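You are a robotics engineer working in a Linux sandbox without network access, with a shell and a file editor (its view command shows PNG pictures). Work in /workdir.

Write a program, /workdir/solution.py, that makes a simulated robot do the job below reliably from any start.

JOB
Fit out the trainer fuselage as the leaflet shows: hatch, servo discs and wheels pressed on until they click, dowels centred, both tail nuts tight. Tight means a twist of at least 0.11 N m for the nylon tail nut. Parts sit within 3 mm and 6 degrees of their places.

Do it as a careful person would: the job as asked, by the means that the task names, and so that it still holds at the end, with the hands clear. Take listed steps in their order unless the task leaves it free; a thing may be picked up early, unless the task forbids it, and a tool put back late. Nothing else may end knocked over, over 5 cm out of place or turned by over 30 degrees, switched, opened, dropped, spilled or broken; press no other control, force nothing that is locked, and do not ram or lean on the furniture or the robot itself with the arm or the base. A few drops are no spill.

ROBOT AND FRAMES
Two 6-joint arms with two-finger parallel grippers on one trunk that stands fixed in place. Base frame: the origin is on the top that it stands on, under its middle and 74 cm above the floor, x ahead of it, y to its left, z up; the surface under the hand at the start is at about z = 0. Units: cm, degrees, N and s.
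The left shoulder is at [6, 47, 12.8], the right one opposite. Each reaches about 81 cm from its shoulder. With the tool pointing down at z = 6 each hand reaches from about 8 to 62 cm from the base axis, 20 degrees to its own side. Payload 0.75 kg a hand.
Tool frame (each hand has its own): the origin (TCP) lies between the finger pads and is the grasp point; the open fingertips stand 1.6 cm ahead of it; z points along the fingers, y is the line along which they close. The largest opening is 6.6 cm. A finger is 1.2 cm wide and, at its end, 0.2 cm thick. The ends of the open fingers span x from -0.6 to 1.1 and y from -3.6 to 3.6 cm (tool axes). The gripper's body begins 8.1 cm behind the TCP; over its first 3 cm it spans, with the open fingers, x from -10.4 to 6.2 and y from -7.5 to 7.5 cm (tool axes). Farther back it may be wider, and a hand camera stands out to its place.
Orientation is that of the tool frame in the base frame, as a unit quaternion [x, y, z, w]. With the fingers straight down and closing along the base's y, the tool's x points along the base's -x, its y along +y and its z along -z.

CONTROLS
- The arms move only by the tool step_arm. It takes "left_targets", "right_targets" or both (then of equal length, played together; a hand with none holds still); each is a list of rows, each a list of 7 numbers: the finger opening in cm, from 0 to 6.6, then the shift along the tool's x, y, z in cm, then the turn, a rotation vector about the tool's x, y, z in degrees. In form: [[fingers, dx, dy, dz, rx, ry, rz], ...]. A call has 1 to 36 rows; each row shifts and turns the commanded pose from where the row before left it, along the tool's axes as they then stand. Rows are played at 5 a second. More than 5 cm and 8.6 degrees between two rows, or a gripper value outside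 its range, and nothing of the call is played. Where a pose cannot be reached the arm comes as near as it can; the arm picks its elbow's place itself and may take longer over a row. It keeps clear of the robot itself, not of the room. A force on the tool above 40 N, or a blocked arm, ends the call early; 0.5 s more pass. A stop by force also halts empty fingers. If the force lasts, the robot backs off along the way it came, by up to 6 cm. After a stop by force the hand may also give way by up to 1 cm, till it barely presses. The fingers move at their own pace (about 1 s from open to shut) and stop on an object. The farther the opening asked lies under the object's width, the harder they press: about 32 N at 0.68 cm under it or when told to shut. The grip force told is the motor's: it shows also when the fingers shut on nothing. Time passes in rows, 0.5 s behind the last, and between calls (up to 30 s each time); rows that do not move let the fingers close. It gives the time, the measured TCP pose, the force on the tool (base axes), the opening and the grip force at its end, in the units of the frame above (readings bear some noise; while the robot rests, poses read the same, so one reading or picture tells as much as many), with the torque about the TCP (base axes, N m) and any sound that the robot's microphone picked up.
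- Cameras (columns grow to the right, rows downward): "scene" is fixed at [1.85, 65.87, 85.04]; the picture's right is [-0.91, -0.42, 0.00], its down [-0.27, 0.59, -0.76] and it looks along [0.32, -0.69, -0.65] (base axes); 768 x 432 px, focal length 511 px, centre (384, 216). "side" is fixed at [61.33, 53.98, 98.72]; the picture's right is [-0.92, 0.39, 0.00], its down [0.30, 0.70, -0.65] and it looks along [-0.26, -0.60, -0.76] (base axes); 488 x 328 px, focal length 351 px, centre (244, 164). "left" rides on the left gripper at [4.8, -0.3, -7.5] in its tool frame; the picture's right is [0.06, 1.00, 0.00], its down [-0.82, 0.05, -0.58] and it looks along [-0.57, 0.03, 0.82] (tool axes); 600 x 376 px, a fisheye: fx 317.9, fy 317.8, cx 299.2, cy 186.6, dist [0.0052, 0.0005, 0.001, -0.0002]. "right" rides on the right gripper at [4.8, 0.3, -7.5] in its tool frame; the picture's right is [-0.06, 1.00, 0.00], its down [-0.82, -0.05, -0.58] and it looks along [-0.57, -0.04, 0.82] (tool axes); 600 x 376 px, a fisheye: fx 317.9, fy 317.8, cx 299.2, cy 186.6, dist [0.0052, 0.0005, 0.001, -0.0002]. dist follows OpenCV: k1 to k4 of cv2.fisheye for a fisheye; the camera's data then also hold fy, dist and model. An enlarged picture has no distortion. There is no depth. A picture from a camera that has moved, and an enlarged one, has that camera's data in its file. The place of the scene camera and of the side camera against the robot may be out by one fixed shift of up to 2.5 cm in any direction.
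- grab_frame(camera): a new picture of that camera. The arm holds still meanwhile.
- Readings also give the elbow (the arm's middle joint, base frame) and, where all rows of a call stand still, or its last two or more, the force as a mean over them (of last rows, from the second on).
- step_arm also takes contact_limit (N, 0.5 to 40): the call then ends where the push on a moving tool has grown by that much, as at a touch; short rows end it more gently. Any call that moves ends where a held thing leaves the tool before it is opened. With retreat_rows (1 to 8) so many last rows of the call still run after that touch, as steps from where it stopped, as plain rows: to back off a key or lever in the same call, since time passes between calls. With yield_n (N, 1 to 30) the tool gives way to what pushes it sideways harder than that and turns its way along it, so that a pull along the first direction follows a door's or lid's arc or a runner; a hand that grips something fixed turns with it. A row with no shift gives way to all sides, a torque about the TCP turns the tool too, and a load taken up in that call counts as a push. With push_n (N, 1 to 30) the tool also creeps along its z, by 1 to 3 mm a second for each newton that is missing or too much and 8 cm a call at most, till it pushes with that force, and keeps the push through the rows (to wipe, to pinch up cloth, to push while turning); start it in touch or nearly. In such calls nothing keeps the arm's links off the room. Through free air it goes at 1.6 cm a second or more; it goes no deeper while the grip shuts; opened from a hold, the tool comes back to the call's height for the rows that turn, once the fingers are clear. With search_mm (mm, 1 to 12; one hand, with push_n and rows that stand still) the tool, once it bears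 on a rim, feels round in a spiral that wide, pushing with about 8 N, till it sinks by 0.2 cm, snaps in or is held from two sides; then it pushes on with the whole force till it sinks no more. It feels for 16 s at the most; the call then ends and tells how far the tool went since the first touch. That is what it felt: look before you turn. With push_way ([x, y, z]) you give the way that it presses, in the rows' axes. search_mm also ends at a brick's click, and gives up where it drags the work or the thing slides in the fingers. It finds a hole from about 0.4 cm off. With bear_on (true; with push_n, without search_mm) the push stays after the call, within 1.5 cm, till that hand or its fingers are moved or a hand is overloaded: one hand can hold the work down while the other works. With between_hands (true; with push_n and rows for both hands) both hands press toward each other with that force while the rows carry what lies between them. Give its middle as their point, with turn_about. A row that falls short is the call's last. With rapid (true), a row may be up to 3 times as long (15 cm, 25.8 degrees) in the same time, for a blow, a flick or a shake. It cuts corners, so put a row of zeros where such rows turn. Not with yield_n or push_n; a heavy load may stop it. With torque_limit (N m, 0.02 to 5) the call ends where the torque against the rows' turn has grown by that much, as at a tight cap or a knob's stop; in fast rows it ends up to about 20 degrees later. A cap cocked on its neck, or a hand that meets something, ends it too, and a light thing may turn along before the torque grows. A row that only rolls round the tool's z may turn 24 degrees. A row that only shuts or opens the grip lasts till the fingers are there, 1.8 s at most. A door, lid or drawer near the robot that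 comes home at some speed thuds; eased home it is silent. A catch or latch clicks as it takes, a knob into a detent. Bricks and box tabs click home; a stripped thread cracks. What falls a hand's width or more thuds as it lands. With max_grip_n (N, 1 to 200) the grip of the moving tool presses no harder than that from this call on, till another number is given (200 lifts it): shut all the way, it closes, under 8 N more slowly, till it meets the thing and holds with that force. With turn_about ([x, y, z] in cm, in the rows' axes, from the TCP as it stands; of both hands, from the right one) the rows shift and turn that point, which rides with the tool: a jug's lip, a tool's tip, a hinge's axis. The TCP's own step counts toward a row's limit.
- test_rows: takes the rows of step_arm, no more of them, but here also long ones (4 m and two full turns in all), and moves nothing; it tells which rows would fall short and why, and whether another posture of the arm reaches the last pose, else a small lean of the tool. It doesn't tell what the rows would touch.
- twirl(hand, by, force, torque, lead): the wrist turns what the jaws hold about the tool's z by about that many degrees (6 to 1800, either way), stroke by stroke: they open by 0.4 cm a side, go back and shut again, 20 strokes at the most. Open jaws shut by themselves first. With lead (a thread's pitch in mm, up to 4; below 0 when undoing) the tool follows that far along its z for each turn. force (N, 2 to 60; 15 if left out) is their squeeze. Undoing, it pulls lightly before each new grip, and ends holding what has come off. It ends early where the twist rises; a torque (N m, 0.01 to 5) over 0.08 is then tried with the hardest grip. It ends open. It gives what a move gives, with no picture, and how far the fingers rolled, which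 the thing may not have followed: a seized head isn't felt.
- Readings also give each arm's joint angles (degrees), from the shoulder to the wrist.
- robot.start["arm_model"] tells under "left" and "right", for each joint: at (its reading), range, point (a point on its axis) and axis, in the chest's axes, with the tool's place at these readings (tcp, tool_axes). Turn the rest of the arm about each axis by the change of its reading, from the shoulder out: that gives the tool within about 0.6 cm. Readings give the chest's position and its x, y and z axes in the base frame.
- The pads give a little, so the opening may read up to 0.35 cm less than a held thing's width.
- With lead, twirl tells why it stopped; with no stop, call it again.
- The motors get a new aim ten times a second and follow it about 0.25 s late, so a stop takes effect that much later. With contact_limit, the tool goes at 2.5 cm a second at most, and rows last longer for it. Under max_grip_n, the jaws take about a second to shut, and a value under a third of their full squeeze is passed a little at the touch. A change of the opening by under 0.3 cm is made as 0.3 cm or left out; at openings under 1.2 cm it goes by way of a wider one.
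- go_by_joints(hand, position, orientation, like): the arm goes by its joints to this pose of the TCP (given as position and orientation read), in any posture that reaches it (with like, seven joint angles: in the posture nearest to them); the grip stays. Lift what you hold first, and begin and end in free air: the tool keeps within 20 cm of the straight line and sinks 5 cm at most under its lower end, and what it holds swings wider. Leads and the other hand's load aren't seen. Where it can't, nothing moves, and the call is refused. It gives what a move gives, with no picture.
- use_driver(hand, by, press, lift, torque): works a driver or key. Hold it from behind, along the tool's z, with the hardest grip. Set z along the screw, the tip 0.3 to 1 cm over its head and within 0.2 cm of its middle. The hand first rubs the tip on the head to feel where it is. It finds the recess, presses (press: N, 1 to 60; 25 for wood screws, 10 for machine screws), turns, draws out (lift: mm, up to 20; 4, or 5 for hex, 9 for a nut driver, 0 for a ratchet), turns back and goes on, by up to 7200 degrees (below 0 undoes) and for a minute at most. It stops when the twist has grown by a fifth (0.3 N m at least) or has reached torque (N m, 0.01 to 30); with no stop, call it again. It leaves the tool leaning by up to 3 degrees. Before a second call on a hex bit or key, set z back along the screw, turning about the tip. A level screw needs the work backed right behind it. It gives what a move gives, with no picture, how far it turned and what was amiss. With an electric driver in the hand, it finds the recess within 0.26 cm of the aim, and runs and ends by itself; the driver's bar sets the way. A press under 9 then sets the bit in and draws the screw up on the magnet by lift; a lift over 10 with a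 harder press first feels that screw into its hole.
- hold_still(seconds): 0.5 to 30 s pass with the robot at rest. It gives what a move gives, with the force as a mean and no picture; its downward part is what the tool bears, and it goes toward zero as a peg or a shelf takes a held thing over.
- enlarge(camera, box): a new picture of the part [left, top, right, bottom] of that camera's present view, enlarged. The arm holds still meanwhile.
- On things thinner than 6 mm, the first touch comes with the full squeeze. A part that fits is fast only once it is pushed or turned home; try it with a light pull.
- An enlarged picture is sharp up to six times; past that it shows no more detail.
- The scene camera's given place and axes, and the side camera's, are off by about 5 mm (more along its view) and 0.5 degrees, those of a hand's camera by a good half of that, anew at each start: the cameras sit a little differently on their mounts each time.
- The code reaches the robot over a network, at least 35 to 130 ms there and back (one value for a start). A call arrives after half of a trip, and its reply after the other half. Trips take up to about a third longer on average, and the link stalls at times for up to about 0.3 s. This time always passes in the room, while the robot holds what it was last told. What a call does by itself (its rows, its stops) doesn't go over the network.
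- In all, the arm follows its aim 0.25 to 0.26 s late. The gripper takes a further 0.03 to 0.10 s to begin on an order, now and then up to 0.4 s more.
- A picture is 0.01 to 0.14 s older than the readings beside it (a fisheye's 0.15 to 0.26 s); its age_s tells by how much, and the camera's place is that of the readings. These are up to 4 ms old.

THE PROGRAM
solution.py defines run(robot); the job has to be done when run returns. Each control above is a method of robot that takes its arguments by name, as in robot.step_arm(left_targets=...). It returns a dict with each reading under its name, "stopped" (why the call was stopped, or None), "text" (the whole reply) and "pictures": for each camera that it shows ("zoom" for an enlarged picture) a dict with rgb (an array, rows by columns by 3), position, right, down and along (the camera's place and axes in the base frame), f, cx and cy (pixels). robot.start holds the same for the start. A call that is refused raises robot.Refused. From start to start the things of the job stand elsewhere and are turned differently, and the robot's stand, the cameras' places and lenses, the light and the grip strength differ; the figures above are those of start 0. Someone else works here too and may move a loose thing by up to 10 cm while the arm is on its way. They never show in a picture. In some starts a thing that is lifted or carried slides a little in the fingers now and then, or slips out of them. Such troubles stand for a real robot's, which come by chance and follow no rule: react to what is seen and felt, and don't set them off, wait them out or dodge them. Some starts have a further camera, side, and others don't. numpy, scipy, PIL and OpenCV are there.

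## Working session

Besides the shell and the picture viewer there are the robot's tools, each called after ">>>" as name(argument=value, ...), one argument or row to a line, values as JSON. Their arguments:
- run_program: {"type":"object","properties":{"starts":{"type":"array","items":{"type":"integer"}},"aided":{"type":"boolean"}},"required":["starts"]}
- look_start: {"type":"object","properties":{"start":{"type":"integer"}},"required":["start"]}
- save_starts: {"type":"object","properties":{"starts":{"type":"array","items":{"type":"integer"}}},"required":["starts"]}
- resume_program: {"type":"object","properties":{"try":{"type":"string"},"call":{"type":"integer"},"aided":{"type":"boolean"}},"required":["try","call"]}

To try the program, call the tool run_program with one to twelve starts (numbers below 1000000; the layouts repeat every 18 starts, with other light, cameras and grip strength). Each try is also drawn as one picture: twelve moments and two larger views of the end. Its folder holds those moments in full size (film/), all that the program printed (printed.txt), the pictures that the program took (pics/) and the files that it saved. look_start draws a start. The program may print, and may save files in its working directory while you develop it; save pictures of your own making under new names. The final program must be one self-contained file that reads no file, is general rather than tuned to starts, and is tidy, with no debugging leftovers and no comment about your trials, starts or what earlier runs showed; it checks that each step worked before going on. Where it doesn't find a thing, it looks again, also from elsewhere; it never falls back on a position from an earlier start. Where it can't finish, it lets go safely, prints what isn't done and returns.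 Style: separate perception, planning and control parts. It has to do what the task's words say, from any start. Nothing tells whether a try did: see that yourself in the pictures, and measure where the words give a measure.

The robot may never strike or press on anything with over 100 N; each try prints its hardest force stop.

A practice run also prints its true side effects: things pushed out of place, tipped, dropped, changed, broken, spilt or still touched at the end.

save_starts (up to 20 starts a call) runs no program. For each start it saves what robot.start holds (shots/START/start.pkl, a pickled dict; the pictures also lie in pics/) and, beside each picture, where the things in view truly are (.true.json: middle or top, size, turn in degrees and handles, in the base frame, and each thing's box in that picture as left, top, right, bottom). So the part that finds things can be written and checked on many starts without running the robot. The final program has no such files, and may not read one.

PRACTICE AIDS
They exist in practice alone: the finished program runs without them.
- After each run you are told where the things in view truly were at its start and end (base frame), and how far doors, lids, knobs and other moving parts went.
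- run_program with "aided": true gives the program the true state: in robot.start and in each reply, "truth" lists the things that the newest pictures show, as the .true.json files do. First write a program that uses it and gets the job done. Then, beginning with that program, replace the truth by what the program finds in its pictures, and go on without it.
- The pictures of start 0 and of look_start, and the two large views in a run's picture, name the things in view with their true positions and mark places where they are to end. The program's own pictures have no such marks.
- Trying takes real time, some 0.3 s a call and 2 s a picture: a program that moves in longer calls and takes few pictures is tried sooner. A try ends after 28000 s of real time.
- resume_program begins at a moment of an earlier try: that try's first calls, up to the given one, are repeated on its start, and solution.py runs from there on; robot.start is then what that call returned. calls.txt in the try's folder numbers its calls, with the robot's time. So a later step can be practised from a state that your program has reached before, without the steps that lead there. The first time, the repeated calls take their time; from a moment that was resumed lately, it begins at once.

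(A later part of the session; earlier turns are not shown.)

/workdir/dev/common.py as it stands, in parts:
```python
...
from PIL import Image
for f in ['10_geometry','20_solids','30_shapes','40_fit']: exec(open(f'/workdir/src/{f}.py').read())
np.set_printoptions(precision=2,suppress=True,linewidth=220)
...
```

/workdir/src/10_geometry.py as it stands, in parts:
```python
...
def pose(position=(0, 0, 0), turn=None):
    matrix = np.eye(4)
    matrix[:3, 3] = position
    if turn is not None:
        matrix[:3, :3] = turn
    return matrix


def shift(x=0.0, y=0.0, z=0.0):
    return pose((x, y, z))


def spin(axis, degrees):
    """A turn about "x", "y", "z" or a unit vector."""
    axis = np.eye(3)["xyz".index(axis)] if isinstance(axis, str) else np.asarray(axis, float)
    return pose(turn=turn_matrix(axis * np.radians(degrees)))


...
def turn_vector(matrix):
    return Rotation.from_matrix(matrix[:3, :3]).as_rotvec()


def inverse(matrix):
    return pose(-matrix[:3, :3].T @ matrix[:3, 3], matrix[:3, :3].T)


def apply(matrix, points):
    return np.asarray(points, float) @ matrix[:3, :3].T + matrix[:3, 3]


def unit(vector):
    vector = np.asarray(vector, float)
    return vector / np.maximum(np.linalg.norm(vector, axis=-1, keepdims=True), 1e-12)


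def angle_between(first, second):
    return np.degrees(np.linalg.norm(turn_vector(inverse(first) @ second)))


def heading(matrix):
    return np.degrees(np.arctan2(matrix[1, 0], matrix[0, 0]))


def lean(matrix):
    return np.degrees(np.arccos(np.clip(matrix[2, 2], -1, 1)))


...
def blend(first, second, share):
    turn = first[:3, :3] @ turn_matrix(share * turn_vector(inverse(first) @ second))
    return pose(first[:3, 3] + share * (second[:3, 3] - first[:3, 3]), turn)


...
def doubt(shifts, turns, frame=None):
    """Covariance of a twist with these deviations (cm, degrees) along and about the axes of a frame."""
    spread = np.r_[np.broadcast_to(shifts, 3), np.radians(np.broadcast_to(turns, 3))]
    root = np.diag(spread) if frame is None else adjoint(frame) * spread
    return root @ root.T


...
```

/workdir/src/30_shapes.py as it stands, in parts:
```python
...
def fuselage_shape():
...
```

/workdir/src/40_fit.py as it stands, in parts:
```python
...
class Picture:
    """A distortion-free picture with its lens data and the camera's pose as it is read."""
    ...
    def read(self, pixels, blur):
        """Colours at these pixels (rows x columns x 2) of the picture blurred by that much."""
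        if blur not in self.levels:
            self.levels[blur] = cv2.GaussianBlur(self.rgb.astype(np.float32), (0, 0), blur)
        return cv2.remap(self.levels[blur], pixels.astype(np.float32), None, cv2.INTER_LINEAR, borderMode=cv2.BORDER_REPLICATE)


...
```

View /workdir/v/a.png

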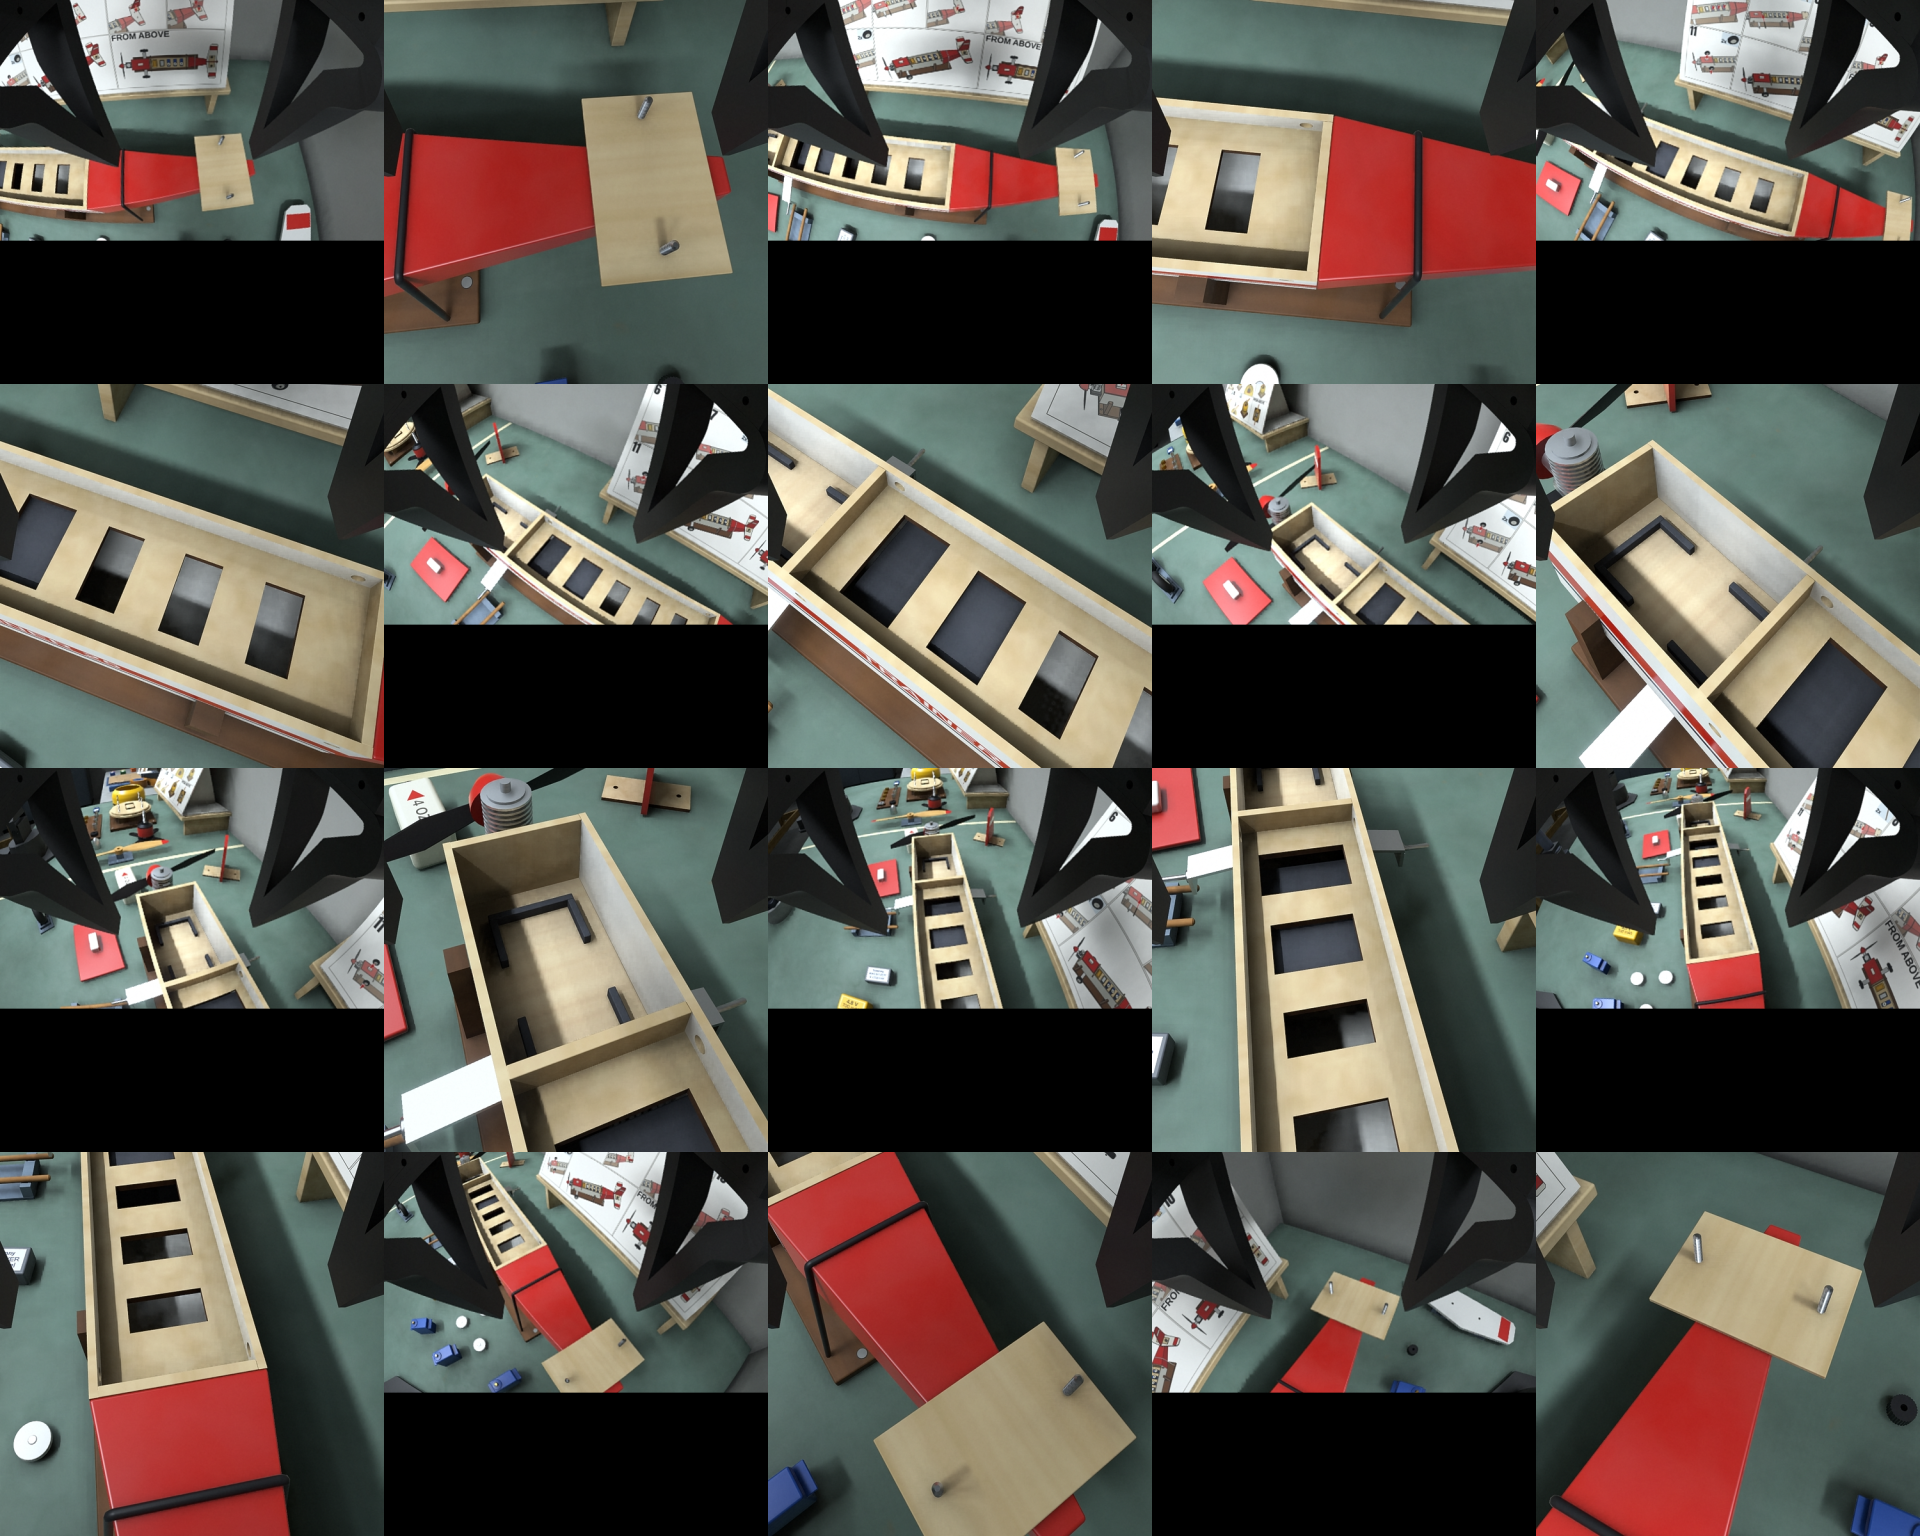

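View /workdir/v/b.png

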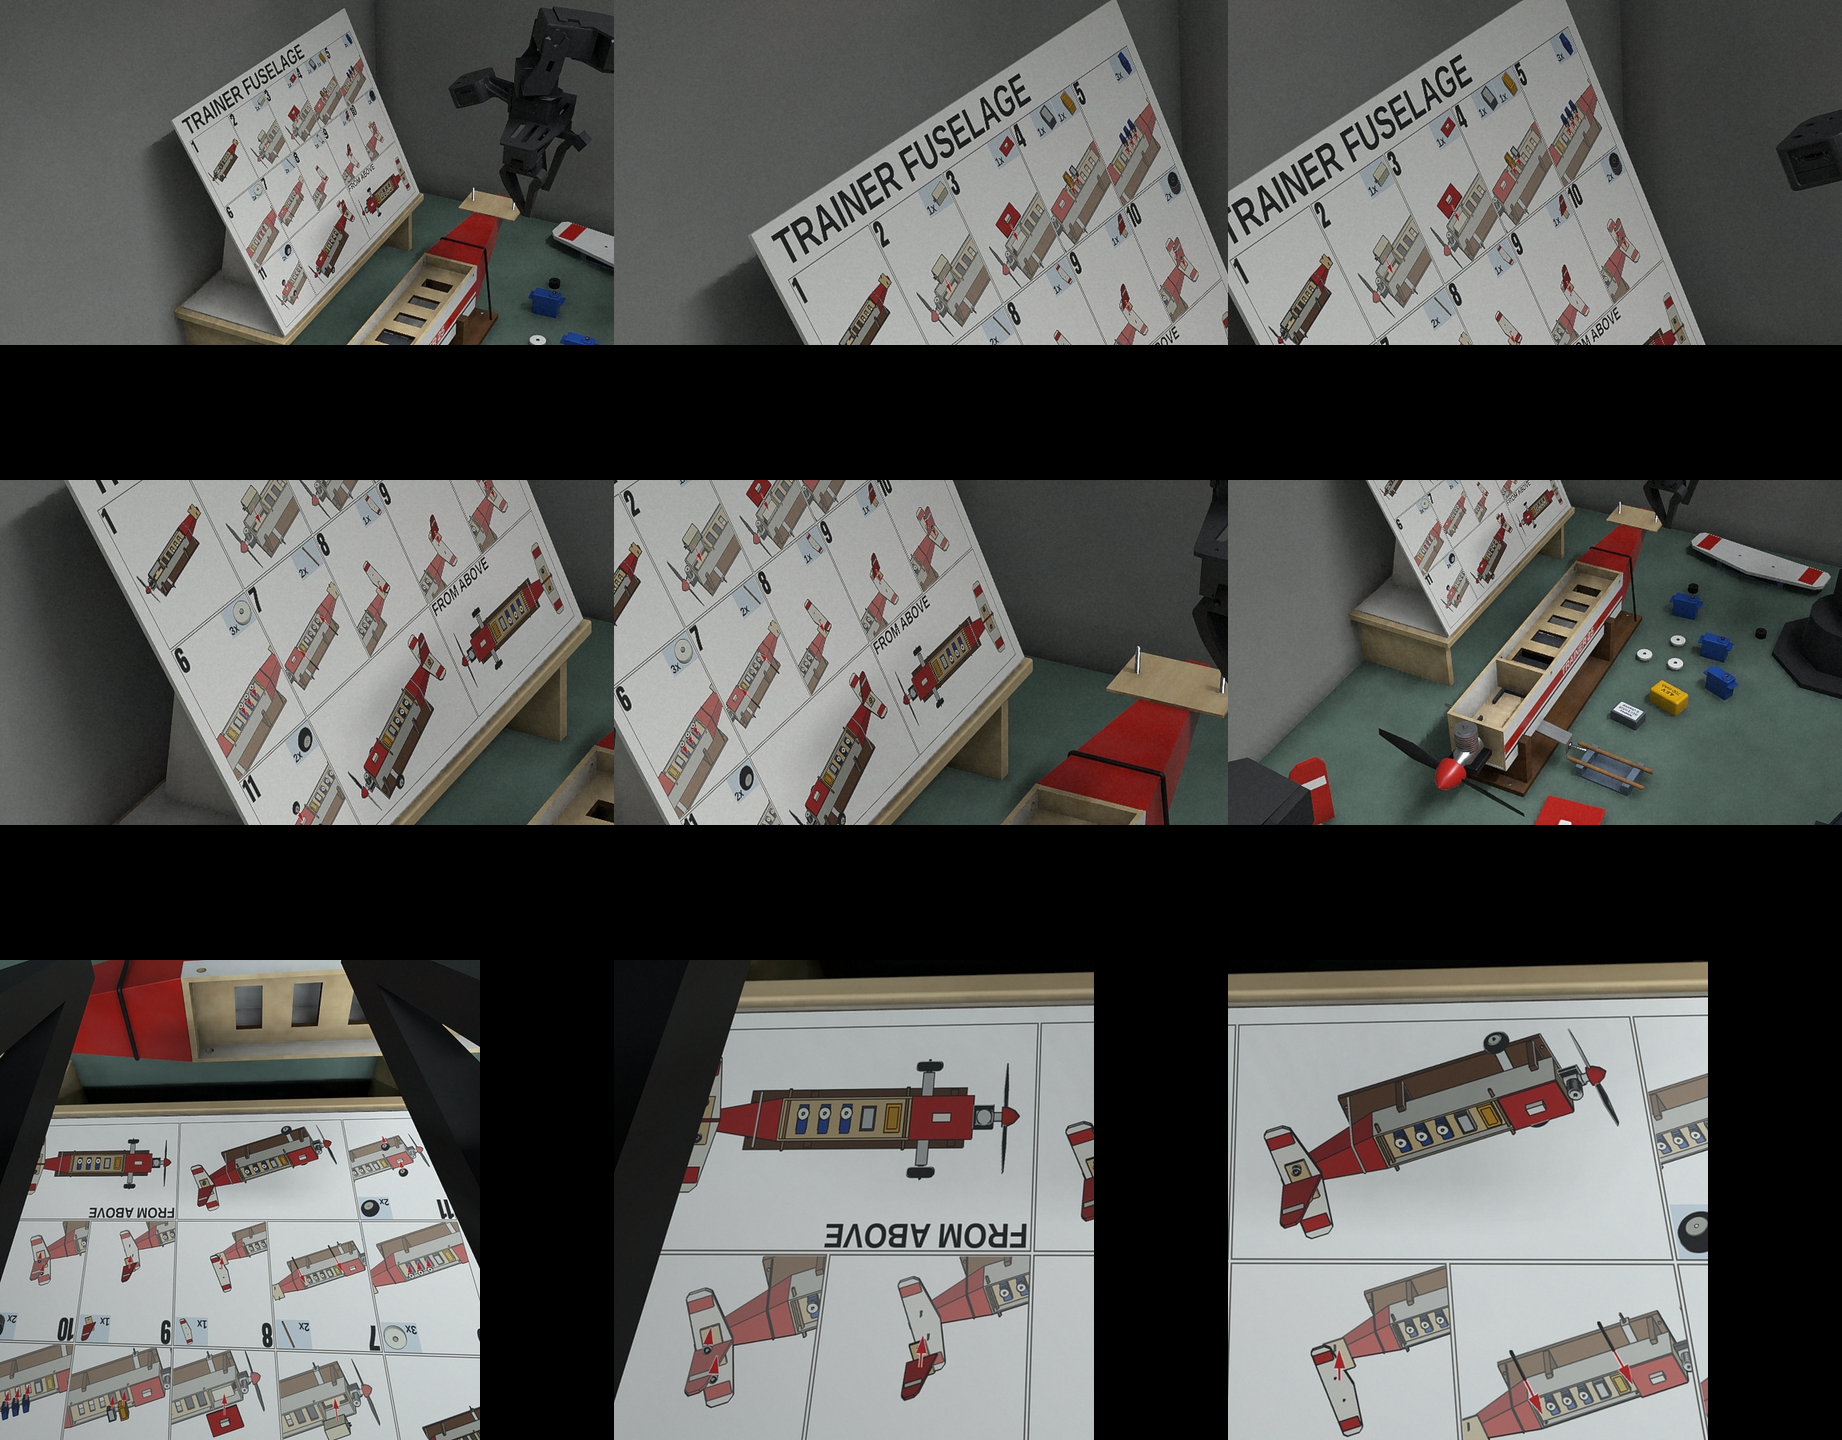

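```bash
cd /workdir && cat > /tmp/t.py <<'E'
exec(open('/workdir/dev/common.py').read())
np.set_printoptions(precision=3)
s=pickle.load(open('shots/0/start.pkl','rb'))
print(s.keys()); 
for h in('left','right'):
    for k,v in s['arm_model'][h].items(): print(h,k,v)
print({k:v for k,v in s['arm_model'].items() if k not in('left','right')})
s=pickle.load(open('shots/3/start.pkl','rb'))
for k,v in s['arm_model']['right'].items(): print(k,v)
for n in range(18):
    s=pickle.load(open(f'shots/{n}/start.pkl','rb'))
    out=[]
    for h in('left','right'):
        p=s['pictures'][h]; T=pose(s[h+'_position'],Rotation.from_quat(s[h+'_orientation']).as_matrix())
        C=pose(p['position'],np.array([p['right'],p['down'],p['along']]).T); M=inverse(T)@C
        out+=[M[:3,3].round(2),M[:3,2].round(2),round(p['f'],1)]
    print(n,list(s['pictures']),*out)
print(s['text'])
E
python /tmp/t.py; grep ramp runs/009_start0/printed.txt | cut -c1-150
```

```text
dict_keys(['stopped', 'text', 't', 'left_position', 'left_orientation', 'left_force', 'left_moment', 'left_gripper_width', 'left_finger_force', 'left_joint angles', 'left_elbow', 'right_position', 'right_orientation', 'right_force', 'right_moment', 'right_gripper_width', 'right_finger_force', 'right_joint angles', 'right_elbow', 'chest position', 'chest axes', 'pictures', 'arm_model'])
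left at [0.14, -3.16, 0.0, 84.77, -0.07, 99.41, 0.08]
left range [[-175.0, 175.0], [-104.0, 70.0], [0.0, 0.0], [2.0, 178.0], [-175.0, 175.0], [-105.0, 126.0], [-175.0, 175.0]]
left point [[6.0, 47.0, -4.8], [6.0, 47.0, 0.0], [6.0, 47.0, 0.0], [10.29, 46.99, 30.29], [30.08, 46.94, 33.2], [39.97, 46.92, 34.66], [39.79, 46.93, 24.19]]
left axis [[0.0, 0.0, -1.0], [0.0025, 1.0, 0.0], [0.0, 0.0, 0.0], [0.0025, 1.0, 0.0], [-0.9893, 0.0024, -0.1459], [0.0023, 1.0, 0.0012], [0.0178, -0.0013, 0.9998]]
left slides [False, False, False, False, False, False, False]
left tcp [39.63, 46.94, 14.69]
left tool_axes [[-0.9999, 0.0001, 0.017], [0.0001, 1.0, 0.0013], [-0.017, 0.0013, -0.9999]]
right at [28.3, -11.65, 0.0, 92.55, 0.1, 100.23, 28.21]
right range [[-175.0, 175.0], [-104.0, 70.0], [0.0, 0.0], [2.0, 178.0], [-175.0, 175.0], [-105.0, 126.0], [-175.0, 175.0]]
right point [[6.0, -47.0, -4.8], [6.0, -47.0, 0.0], [6.0, -47.0, 0.0], [5.8, -47.11, 30.59], [23.19, -37.74, 33.75], [31.88, -33.06, 35.33], [31.69, -33.14, 24.86]]
right axis [[0.0, 0.0, 1.0], [-0.4741, 0.8805, 0.0], [0.0, 0.0, 0.0], [-0.4741, 0.8805, 0.0], [0.8694, 0.4681, 0.1582], [-0.4744, 0.8803, 0.0018], [-0.0182, -0.0078, -0.9998]]
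right slides [False, False, False, False, False, False, False]
right tcp [31.53, -33.22, 15.36]
right tool_axes [[-0.9998, -0.0011, 0.0174], [-0.0012, 1.0, -0.0078], [-0.0174, -0.0078, -0.9998]]
{}
at [49.47, 2.17, 0.0, 77.25, 0.08, 101.73, 49.1]
range [[-175.0, 175.0], [-104.0, 70.0], [0.0, 0.0], [2.0, 178.0], [-175.0, 175.0], [-105.0, 126.0], [-175.0, 175.0]]
point [[6.0, -47.0, -4.8], [6.0, -47.0, 0.0], [6.0, -47.0, 0.0], [10.61, -41.61, 29.76], [23.38, -26.67, 33.43], [29.77, -19.2, 35.27], [29.63, -19.35, 24.79]]
axis [[0.0, 0.0, 1.0], [-0.76, 0.6499, 0.0], [0.0, 0.0, 0.0], [-0.76, 0.6499, 0.0], [0.6389, 0.7471, 0.1837], [-0.7602, 0.6497, 0.0013], [-0.014, -0.0143, -0.9998]]
slides [False, False, False, False, False, False, False]
tcp [29.5, -19.49, 15.3]
tool_axes [[-0.9999, -0.0058, 0.0132], [-0.006, 0.9999, -0.0143], [-0.0132, -0.0143, -0.9998]]
0 ['scene', 'right', 'left', 'side'] [ 4.81 -0.22 -7.53] [-0.57  0.03  0.82] 317.9 [ 4.76  0.29 -7.42] [-0.57 -0.04  0.82] 317.9
1 ['scene', 'right', 'left', 'side'] [ 4.84 -0.31 -7.49] [-0.57  0.03  0.82] 317.9 [ 4.7   0.33 -7.4 ] [-0.57 -0.04  0.82] 317.9
2 ['scene', 'right', 'left', 'side'] [ 4.8  -0.3  -7.54] [-0.57  0.03  0.82] 317.9 [ 4.71  0.33 -7.39] [-0.57 -0.03  0.82] 317.9
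3 ['scene', 'right', 'left', 'side'] [ 4.7  -0.31 -7.38] [-0.57  0.03  0.82] 317.9 [ 4.74  0.35 -7.41] [-0.57 -0.04  0.82] 317.9
4 ['scene', 'right', 'left', 'side'] [ 4.8  -0.29 -7.5 ] [-0.58  0.03  0.82] 317.9 [ 4.74  0.27 -7.45] [-0.57 -0.04  0.82] 317.9
5 ['scene', 'right', 'left', 'side'] [ 4.71 -0.24 -7.5 ] [-0.57  0.04  0.82] 317.9 [ 4.77  0.27 -7.43] [-0.57 -0.03  0.82] 317.9
6 ['scene', 'right', 'left', 'side'] [ 4.78 -0.26 -7.5 ] [-0.57  0.03  0.82] 317.9 [ 4.71  0.26 -7.44] [-0.57 -0.03  0.82] 317.9
7 ['scene', 'right', 'left', 'side'] [ 4.71 -0.34 -7.5 ] [-0.57  0.04  0.82] 317.9 [ 4.77  0.32 -7.41] [-0.57 -0.03  0.82] 317.9
8 ['scene', 'right', 'left', 'side'] [ 4.77 -0.23 -7.48] [-0.57  0.03  0.82] 317.9 [ 4.77  0.27 -7.4 ] [-0.58 -0.03  0.82] 317.9
9 ['scene', 'right', 'left', 'side'] [ 4.76 -0.34 -7.54] [-0.58  0.04  0.82] 317.9 [ 4.77  0.37 -7.42] [-0.57 -0.04  0.82] 317.9
10 ['scene', 'right', 'left', 'side'] [ 4.73 -0.32 -7.51] [-0.57  0.03  0.82] 317.9 [ 4.79  0.3  -7.45] [-0.57 -0.04  0.82] 317.9
11 ['scene', 'right', 'left', 'side'] [ 4.77 -0.35 -7.52] [-0.57  0.04  0.82] 317.9 [ 4.79  0.33 -7.4 ] [-0.57 -0.03  0.82] 317.9
12 ['scene', 'right', 'left', 'side'] [ 4.78 -0.31 -7.55] [-0.57  0.04  0.82] 317.9 [ 4.74  0.33 -7.42] [-0.57 -0.03  0.82] 317.9
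13 ['scene', 'right', 'left', 'side'] [ 4.8  -0.27 -7.5 ] [-0.57  0.03  0.82] 317.9 [ 4.72  0.33 -7.42] [-0.57 -0.03  0.82] 317.9
14 ['scene', 'right', 'left', 'side'] [ 4.78 -0.24 -7.51] [-0.57  0.03  0.82] 317.9 [ 4.7   0.22 -7.39] [-0.57 -0.04  0.82] 317.9
15 ['scene', 'right', 'left', 'side'] [ 4.84 -0.3  -7.52] [-0.58  0.04  0.82] 317.9 [ 4.72  0.33 -7.41] [-0.57 -0.03  0.82] 317.9
16 ['scene', 'right', 'left', 'side'] [ 4.71 -0.33 -7.51] [-0.57  0.04  0.82] 317.9 [ 4.79  0.29 -7.42] [-0.58 -0.04  0.82] 317.9
17 ['scene', 'right', 'left', 'side'] [ 4.73 -0.24 -7.51] [-0.57  0.03  0.82] 317.9 [ 4.78  0.23 -7.42] [-0.58 -0.03  0.82] 317.9
t: 0.0
left_position: [28.21, 6.43, 27.88]
left_orientation: [0.003, 1.0, 0.011, -0.006]
left_force: [-1.4, 0.9, -0.9]
left_moment: [0.02, -0.01, 0.0]
left_gripper_width: 6.6
left_finger_force: 0.2
left_joint angles: [61.3, 26.7, 0.0, 42.0, 0.1, 112.7, 60.9]
left_elbow: [15.0, 30.5, 36.9]
right_position: [28.89, -20.37, 28.08]
right_orientation: [-0.002, 1.0, -0.007, -0.008]
right_force: [-0.1, -0.8, 0.4]
right_moment: [-0.02, -0.01, -0.03]
right_gripper_width: 6.6
right_finger_force: 0.1
right_joint angles: [49.2, 0.1, 0.0, 79.8, 0.2, 101.3, 49.0]
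right_elbow: [9.91, -42.52, 42.78]
chest position: [-0.0, 0.01, 12.8]
chest axes: [[1.0, 0.0, 0.0], [0.0, 1.0, 0.0], [0.0, 0.0, 1.0]]
ramp0 0.00 t 3.5 dp(mm) [-1.9  3.4  4. ] dq [ 0.48 -0.31 -0.34  0.14  0.36  0.6 ] F [0.3, 1.0, 3.1] [-0.02, 0.09, -0.05]
ramp0 0.07 t 4.3 dp(mm) [-2.1  3.7  3.3] dq [ 0.56 -0.22 -0.34  0.07  0.41  0.69] F [-1.1, 0.8, 1.0] [-0.04, 0.08, -0.04]
ramp0 0.14 t 5.0 dp(mm) [-2.1  3.6  3.1] dq [ 0.55 -0.22 -0.29  0.07  0.37  0.68] F [-1.0, 0.4, 1.0] [0.02, 0.06, -0.03]
ramp0 0.21 t 5.8 dp(mm) [-0.8  4.   2.9] dq [ 0.49 -0.06 -0.48  0.14  0.24  0.04] F [0.2, 1.6, 1.5] [-0.04, 0.06, -0.07]
ramp0 0.28 t 6.6 dp(mm) [-0.8  4.   2.7] dq [ 0.49 -0.05 -0.45  0.14  0.2   0.04] F [0.2, 0.7, 2.6] [0.0, 0.02, -0.05]
ramp0 0.35 t 7.3 dp(mm) [-0.8  3.9  2.6] dq [ 0.48 -0.06 -0.42  0.14  0.18  0.03] F [-0.2, 0.7, 1.6] [-0.01, 0.08, -0.06]
ramp0 0.42 t 8.1 dp(mm) [-0.6  4.   2.5] dq [ 0.52 -0.16 -0.26  0.06 -0.09  0.07] F [0.3, -1.1, 2.0] [-0.01, 0.09, -0.03]
ramp0 0.49 t 8.9 dp(mm) [-0.7  3.9  2.4] dq [ 0.49 -0.11 -0.31  0.1   0.02  0.04] F [-0.6, 1.0, 2.6] [-0.01, 0.07, -0.04]
ramp0 0.56 t 9.6 dp(mm) [-0.8  3.9  2.2] dq [ 0.5  -0.13 -0.25  0.1  -0.03  0.05] F [-0.1, -0.3, 1.1] [-0.03, 0.09, -0.01]
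ramp0 0.63 t 10.4 dp(mm) [-0.8  3.9  2.1] dq [ 0.5  -0.13 -0.23  0.1  -0.05  0.05] F [-1.0, -1.1, 0.2] [-0.01, -0.05, 0.07]
ramp0 0.70 t 11.1 dp(mm) [-0.9  3.9  2. ] dq [ 0.5  -0.14 -0.19  0.1  -0.07  0.05] F [-0.8, 0.1, 0.3] [0.01, -0.02, 0.0]
ramp0 0.77 t 11.9 dp(mm) [-1.4  3.4  1.1] dq [ 0.44  0.06 -0.29  0.15  0.3  -0.01] F [-2.6, -1.1, 0.8] [-0.01, -0.07, -0.04]
ramp0 0.84 t 12.7 dp(mm) [-1.5  3.4  1. ] dq [ 0.45  0.05 -0.25  0.15  0.28 -0.  ] F [-2.4, -1.4, -1.4] [0.0, -0.07, -0.06]
ramp0 0.91 t 13.4 dp(mm) [-1.7  3.7  1. ] dq [ 0.5   0.03 -0.24  0.15  0.27  0.05] F [-2.6, -3.1, -1.3] [0.03, -0.08, -0.02]
ramp0 0.98 t 14.2 dp(mm) [-2.1  4.2  1.1] dq [ 0.59  0.   -0.22  0.15  0.28  0.14] F [-2.4, -1.1, -0.6] [0.02, -0.06, 0.0]
ramp4 0.00 t 15.7 dp(mm) [-1.1  2.8  0.5] dq [ 0.33  0.15 -0.3   0.19  0.33 -0.01] F [-4.4, -0.9, -0.9] [0.01, 0.0, -0.02]
ramp4 0.07 t 16.5 dp(mm) [-0.9  2.5  0.5] dq [ 0.28  0.16 -0.31  0.19  0.33 -0.06] F [-3.3, -0.8, -1.0] [-0.03, -0.01, -0.1]
ramp4 0.14 t 17.3 dp(mm) [-0.9  2.4  0.5] dq [ 0.27  0.15 -0.3   0.19  0.33  0.04] F [-1.6, -0.9, -0.9] [-0.03, -0.03, -0.03]
ramp4 0.21 t 18.0 dp(mm) [-0.8  2.4  0.5] dq [ 0.26  0.17 -0.32  0.19  0.33  0.04] F [-1.9, 0.0, -0.8] [0.01, -0.06, -0.05]
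ramp4 0.28 t 18.8 dp(mm) [-0.7  2.   0.5] dq [ 0.21  0.15 -0.3   0.19  0.33 -0.02] F [-2.4, -0.3, -0.7] [0.04, -0.03, -0.06]
ramp4 0.35 t 19.5 dp(mm) [-0.5  1.6  0.4] dq [ 0.14  0.15 -0.29  0.19  0.31 -0.08] F [0.2, 0.5, 0.1] [-0.03, 0.01, -0.07]
ramp4 0.42 t 20.3 dp(mm) [-0.5  1.5  0.4] dq [ 0.18  0.17 -0.31  0.08  0.35 -0.04] F [0.8, 0.9, 0.1] [0.01, 0.01, -0.04]
ramp4 0.49 t 21.1 dp(mm) [-2.3  0.5 -0.2] dq [ 0.15  0.28 -0.33  0.09  1.   -0.07] F [-4.1, -1.1, -1.6] [0.0, -0.02, -0.06]
ramp4 0.56 t 21.8 dp(mm) [-2.2  0.5 -0.1] dq [ 0.15  0.29 -0.37  0.09  1.02 -0.07] F [-3.9, -1.4, -1.9] [0.01, -0.07, -0.08]
ramp4 0.63 t 22.6 dp(mm) [-2.2  0.5 -0.1] dq [ 0.15  0.29 -0.37  0.09  1.02 -0.07] F [-0.9, 0.4, -0.4] [-0.07, 0.04, -0.09]
ramp4 0.70 t 23.3 dp(mm) [-2.2  0.4 -0.1] dq [ 0.14  0.28 -0.36  0.09  1.02 -0.08] F [-1.7, 0.2, -0.3] [-0.02, 0.05, -0.05]
ramp4 0.77 t 24.1 dp(mm) [-2.1  0.4 -0.2] dq [ 0.13  0.3  -0.37  0.09  1.01 -0.09] F [0.6, 1.9, 1.1] [-0.05, 0.08, -0.06]
ramp4 0.84 t 24.9 dp(mm) [-2.1  0.4 -0.2] dq [ 0.13  0.3  -0.37  0.09  1.01 -0.09] F [1.7, 0.7, 1.4] [-0.03, 0.05, -0.07]
ramp4 0.91 t 25.6 dp(mm) [-2.1  0.3 -0.3] dq [ 0.12  0.3  -0.34  0.09  0.99 -0.1 ] F [0.9, 0.9, 1.6] [-0.02, 0.06, -0.03]
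ramp4 0.98 t 26.4 dp(mm) [-2.1  0.3 -0.4] dq [ 0.12  0.3  -0.32  0.09  0.97 -0.1 ] F [1.1, 0.5, 1.9] [-0.03, 0.02, -0.06]
```

```bash
cd /workdir && cat > src/50_arm.py <<'E'


# ======================================================================================================
# PLANNING: the arms' kinematics
# ======================================================================================================
class Kinematics:
    """Waist, shoulder, elbow and a roll-pitch-roll wrist, with the lengths and limits of the robot's arm model."""

    def __init__(self, start, side):
        model, joints = start["arm_model"][side], [0, 1, 3, 4, 5, 6]
        points = np.array(model["point"])
        upper = points[3] - points[1]
        self.shoulder = points[1] + [0, 0, start["chest position"][2]]
        self.lengths = np.linalg.norm([upper, points[5] - points[3], model["tcp"] - points[5]], axis=1)
        self.bend = np.degrees(np.arctan2(np.cross(UP, upper) @ model["axis"][1], upper[2])) - model["at"][1]
        self.limits = np.array(model["range"])[joints]

    def frames(self, joints):
        """The frames of the six joints, then the tool's."""
        upper = self.lengths[0] * np.array([np.sin(np.radians(self.bend)), 0, np.cos(np.radians(self.bend))])
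        links = [self.shoulder, 0 * UP, upper, self.lengths[1] * UP, 0 * UP, 0 * UP]
        frames = [np.eye(4)]
        for link, axis, angle in zip(links, "zyyzyz", joints):
            frames.append(frames[-1] @ pose(link) @ spin(axis, angle))
        return frames[1:] + [frames[-1] @ shift(z=self.lengths[2])]

    def tool(self, joints):
        return self.frames(joints)[-1]

    def solve(self, tools):
        """Joint angles for tool poses, with the elbow up and the wrist bent down; NaN where they are too far."""
        upper, fore, hand = self.lengths
        x, y, z = np.moveaxis(tools[..., :3, 3] - hand * tools[..., :3, 2] - self.shoulder, -1, 0)
        waist, distance = np.arctan2(y, x), np.sqrt(x * x + y * y + z * z)
        with np.errstate(invalid="ignore"):
            fold = np.arccos((distance ** 2 - upper ** 2 - fore ** 2) / (2 * upper * fore))
        raised = np.arctan2(np.hypot(x, y), z) - np.arctan2(fore * np.sin(fold), upper + fore * np.cos(fold))
        c, s, cp, sp = np.cos(waist), np.sin(waist), np.cos(raised + fold), np.sin(raised + fold)
        forearm = np.moveaxis(np.array([[c * cp, s * cp, -sp], [-s, c, 0 * c], [c * sp, s * sp, cp]]), (0, 1), (-2, -1))
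        w = forearm @ tools[..., :3, :3]
        wrist = np.arctan2(w[..., 1, 2], w[..., 0, 2]), np.arccos(w[..., 2, 2].clip(-1, 1)), np.arctan2(w[..., 2, 1], -w[..., 2, 0])
        return np.degrees(np.stack([waist, raised, fold, *wrist], axis=-1)) + [0, -self.bend, self.bend, 0, 0, 0]

    def slack(self, tools):
        """Degrees left to the nearest joint limit, stretched elbow or straight wrist; below zero out of reach."""
        joints = self.solve(tools)
        low = np.maximum(self.limits[:, 0], [-110, -180, self.bend + 12, -110, 14, -180])
        high = np.minimum(self.limits[:, 1], [110, 180, 165, 110, 180, 180])
        return np.nan_to_num(np.minimum(joints - low, high - joints).min(-1), nan=-90)
E
sed -i "s/'40_fit'\]/'40_fit','50_arm']/" dev/common.py
cat > dev/err.py <<'E'
exec(open('/workdir/dev/common.py').read())
from scipy.optimize import least_squares
s=pickle.load(open('shots/0/start.pkl','rb'))
K={h:Kinematics(s,h) for h in('left','right')}
def tool(r,h): return pose(r[h+'_position'],Rotation.from_quat(r[h+'_orientation']).as_matrix())
for h in K: print(K[h].solve(tool(s,h)),s[h+'_joint angles'],K[h].lengths,K[h].bend,K[h].tool(K[h].solve(tool(s,h)))[:3,3])
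L=[l for l in pickle.load(open('runs/006_start0/log.pkl','rb')) if l['kind']=='pic' and l['box']]
P,poses=pickle.load(open('dev/fus2.pkl','rb'))
F=fuselage_shape(); D=[]
for l,T in zip(L,poses):
    p=Picture(l['pic']); r=fit([p],F,T,doubt(.3,1)); h=l['hand']
    M=inverse(tool(s,h))@Picture(s['pictures'][h]).camera
    D.append((h,K[h].solve(p.camera@inverse(M)),p.camera,r.pose,r.covariance,r.quality))
    W=p.camera@r.pose; print(h,D[-1][1],round(r.quality,2),W[:3,3],round(heading(W),1),round(lean(W),1))
pickle.dump(D,open('dev/err6.pkl','wb'))
E
python dev/err.py
```

```text
[-0.19 -3.13 84.81  0.11 99.35 -0.17] [0.1, -3.2, 0.0, 84.8, -0.1, 99.4, 0.1] [30.59 30.   19.97] 11.221283627119405 [39.63 46.93 27.47]
[ 28.21 -11.67  92.59   0.19 100.14  28.12] [28.3, -11.7, 0.0, 92.5, 0.1, 100.2, 28.2] [30.59 30.   19.97] 11.22248851677802 [ 31.54 -33.23  28.16]
right [ -1.09   7.95  69.97   0.28 110.48  -0.95] 0.86 [41.94  4.78  3.17] 91.8 3.5
right [ 15.68  11.32  65.11   1.26 111.99   6.09] 0.84 [41.74  4.27  2.32] 91.8 3.7
right [ 28.69  16.38  58.06   0.73 110.97   4.38] 0.78 [41.54  3.77  1.43] 91.9 3.5
right [ 39.2   23.98  46.61  -0.08 109.87  -0.46] 0.76 [41.67  3.29  0.75] 92.1 3.2
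right [ 46.68  28.77  40.75   0.2  103.15  -3.  ] 0.78 [42.01  2.91  0.28] 92.2 2.9
right [ 41.85  23.37  55.77   7.98  89.53 -32.51] 0.79 [42.14  2.9   0.61] 92.1 3.0
right [ 25.53  12.58  65.06   8.59  98.09 -57.92] 0.75 [41.71  3.38  1.57] 91.9 3.3
right [  6.37   4.19  77.55   9.87  96.91 -77.25] 0.81 [41.87  3.91  2.7 ] 91.7 3.6
right [ -4.93   3.03  78.73   0.77  99.02 -65.54] 0.8 [41.92  4.34  2.55] 91.5 2.9
right [ 1.45  2.79 79.01  0.51 98.7  61.25] 0.88 [42.17  4.49  3.28] 91.8 3.7
right [ 28.53  13.92  61.94  -0.   104.45  98.59] 0.83 [42.08  3.47  1.14] 91.9 3.2
right [  3.95 -37.49 127.79  -2.48  54.92   4.92] 0.78 [42.81  3.87  0.74] 90.9 1.8
right [ 45.86 -31.16 127.32 -28.11  61.54  54.67] 0.82 [42.57  2.42 -1.01] 90.0 2.7
right [ 56.57 -19.3  118.67 -27.8   56.82  52.49] 0.86 [42.85  1.93 -1.2 ] 89.7 2.6
right [ 63.3   -5.13 107.08 -27.26  53.18  50.24] 0.86 [43.16  1.8  -1.04] 89.8 2.3
right [ 63.     9.93  96.11 -13.11  58.17  38.13] 0.76 [43.2   2.01 -0.76] 89.9 2.1
right [ 42.57   5.56 107.15  24.79  45.93 -51.73] 0.82 [43.53  2.39  0.48] 90.0 2.2
left [-50.64  32.46  34.61  -0.06 101.77   3.77] 0.7 [43.48  3.81 -0.2 ] 90.7 2.2
left [-41.5   27.2   50.44 -16.17  85.57  42.09] 0.73 [43.27  3.61 -0.17] 90.1 2.3
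left [-60.29  -0.77 100.94  16.58  48.73 -27.37] 0.71 [44.03  4.   -0.65] 91.1 1.9
```

```bash
cd /workdir && cat > dev/lab.py <<'E'
import pickle,time
np.set_printoptions(precision=2,suppress=True,linewidth=220)
def rtool(r,h): return pose(r[h+'_position'],Rotation.from_quat(r[h+'_orientation']).as_matrix())
class Lab:
    def __init__(s,robot,h,log):
        s.r,s.h,s.log=robot,h,log; s.K=Kinematics(robot.start,h); s.last=robot.start; s.T=rtool(s.last,h); s.g=s.last[h+'_gripper_width']
    def play(s,Ts,**kw):
        rows=[]
        for T in Ts:
            d=inverse(s.T)@T; rows.append([s.g,*d[:3,3],*np.degrees(turn_vector(d))]); s.T=T
        while rows:
            s.last=r=s.r.step_arm(**{s.h+'_targets':rows[:36]},**kw); rows=rows[36:]
            if r['stopped'] or 'out of reach' in r['text']: print('STOP',r['stopped'],r['text'][:200]); s.T=rtool(r,s.h); break
        return r
    def line(s,T,step=3,turn=7):
        n=int(max(np.linalg.norm(T[:3,3]-s.T[:3,3])/step,angle_between(s.T,T)/turn))+1
        return [blend(s.T,T,k/n) for k in range(1,n+1)]
    def go(s,T,**kw): return s.play(s.line(T)+[T],**kw)
    def snap(s,box,tag=''):
        p=s.r.enlarge(camera=s.h,box=[int(b) for b in box])['pictures']['zoom']
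        s.log.append(dict(kind='pic',hand=s.h,box=box,tag=tag,pic=p,T=s.T,r={k:v for k,v in s.last.items() if k!='pictures'})); return p
def save(x,name='log.pkl'): pickle.dump(x,open(name,'wb'))
E
cat > body.py <<'E'
def run(robot):
    log=[]; rng=np.random.default_rng(1)
    F=shift(43.5,2.9)@spin('z',90)
    for h in('right','left'):
        a=Lab(robot,h,log); T0=a.T; M=inverse(a.T)@Picture(robot.start['pictures'][h]).camera; n=0
        while n<40:
            tgt=apply(F,[rng.uniform(-56 if h=='right' else -25,-2),0,12]); 
            az=np.degrees(np.arctan2(*(tgt-a.K.shoulder)[1::-1]))
            R=spin('z',az+rng.uniform(-70,70))@spin('y',180-rng.uniform(-10,50))@spin('z',rng.uniform(-60,60))
            T=R.copy(); T[:3,3]=tgt-apply(R@M,unit([0,-.3,1])*rng.uniform(17,36))
            body=apply(T,[[x,y,z] for x in(-11,6) for y in(-8,8) for z in(-8,-16)])
            if T[2,3]<20 or T[2,3]>38 or T[0,3]>46 or T[0,3]<20 or body[:,0].max()>54 or body[:,1].min()<-64 or body[:,2].min()<19: continue
            if n and (angle_between(a.T,T)>60 or np.linalg.norm(T[:3,3]-a.T[:3,3])>25): continue
            if a.K.slack(np.array(a.line(T))).min()<3: continue
            a.go(T); a.snap([150,0,450,300],'cal'); n+=1
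        a.go(T0); save(log)
    a=Lab(robot,'right',log); a.T=T0=rtool(robot.start,'right')
    T=shift(43,-30,19)@spin('z',10)@spin('y',180); a.go(shift(0,0,3)@T); a.go(T); q0=a.K.solve(T)
    for j in range(5):
        out=[]
        for d in [0,.15,.3,.45,.6,.75,.9,1.05,1.2,1.35,1.2,1.05,.9,.75,.6,.45,.3,.15,0]:
            T=a.K.tool(q0+d*np.eye(6)[j]); r=a.play([T@spin('z',2),T]); out.append(a.K.solve(rtool(r,'right'))-q0)
        print('joint',j);print(np.array(out).T[:5])
E
cat src/10* src/20* src/30* src/40* src/50* dev/lab.py body.py > solution.py
```

```text
(no output)
```

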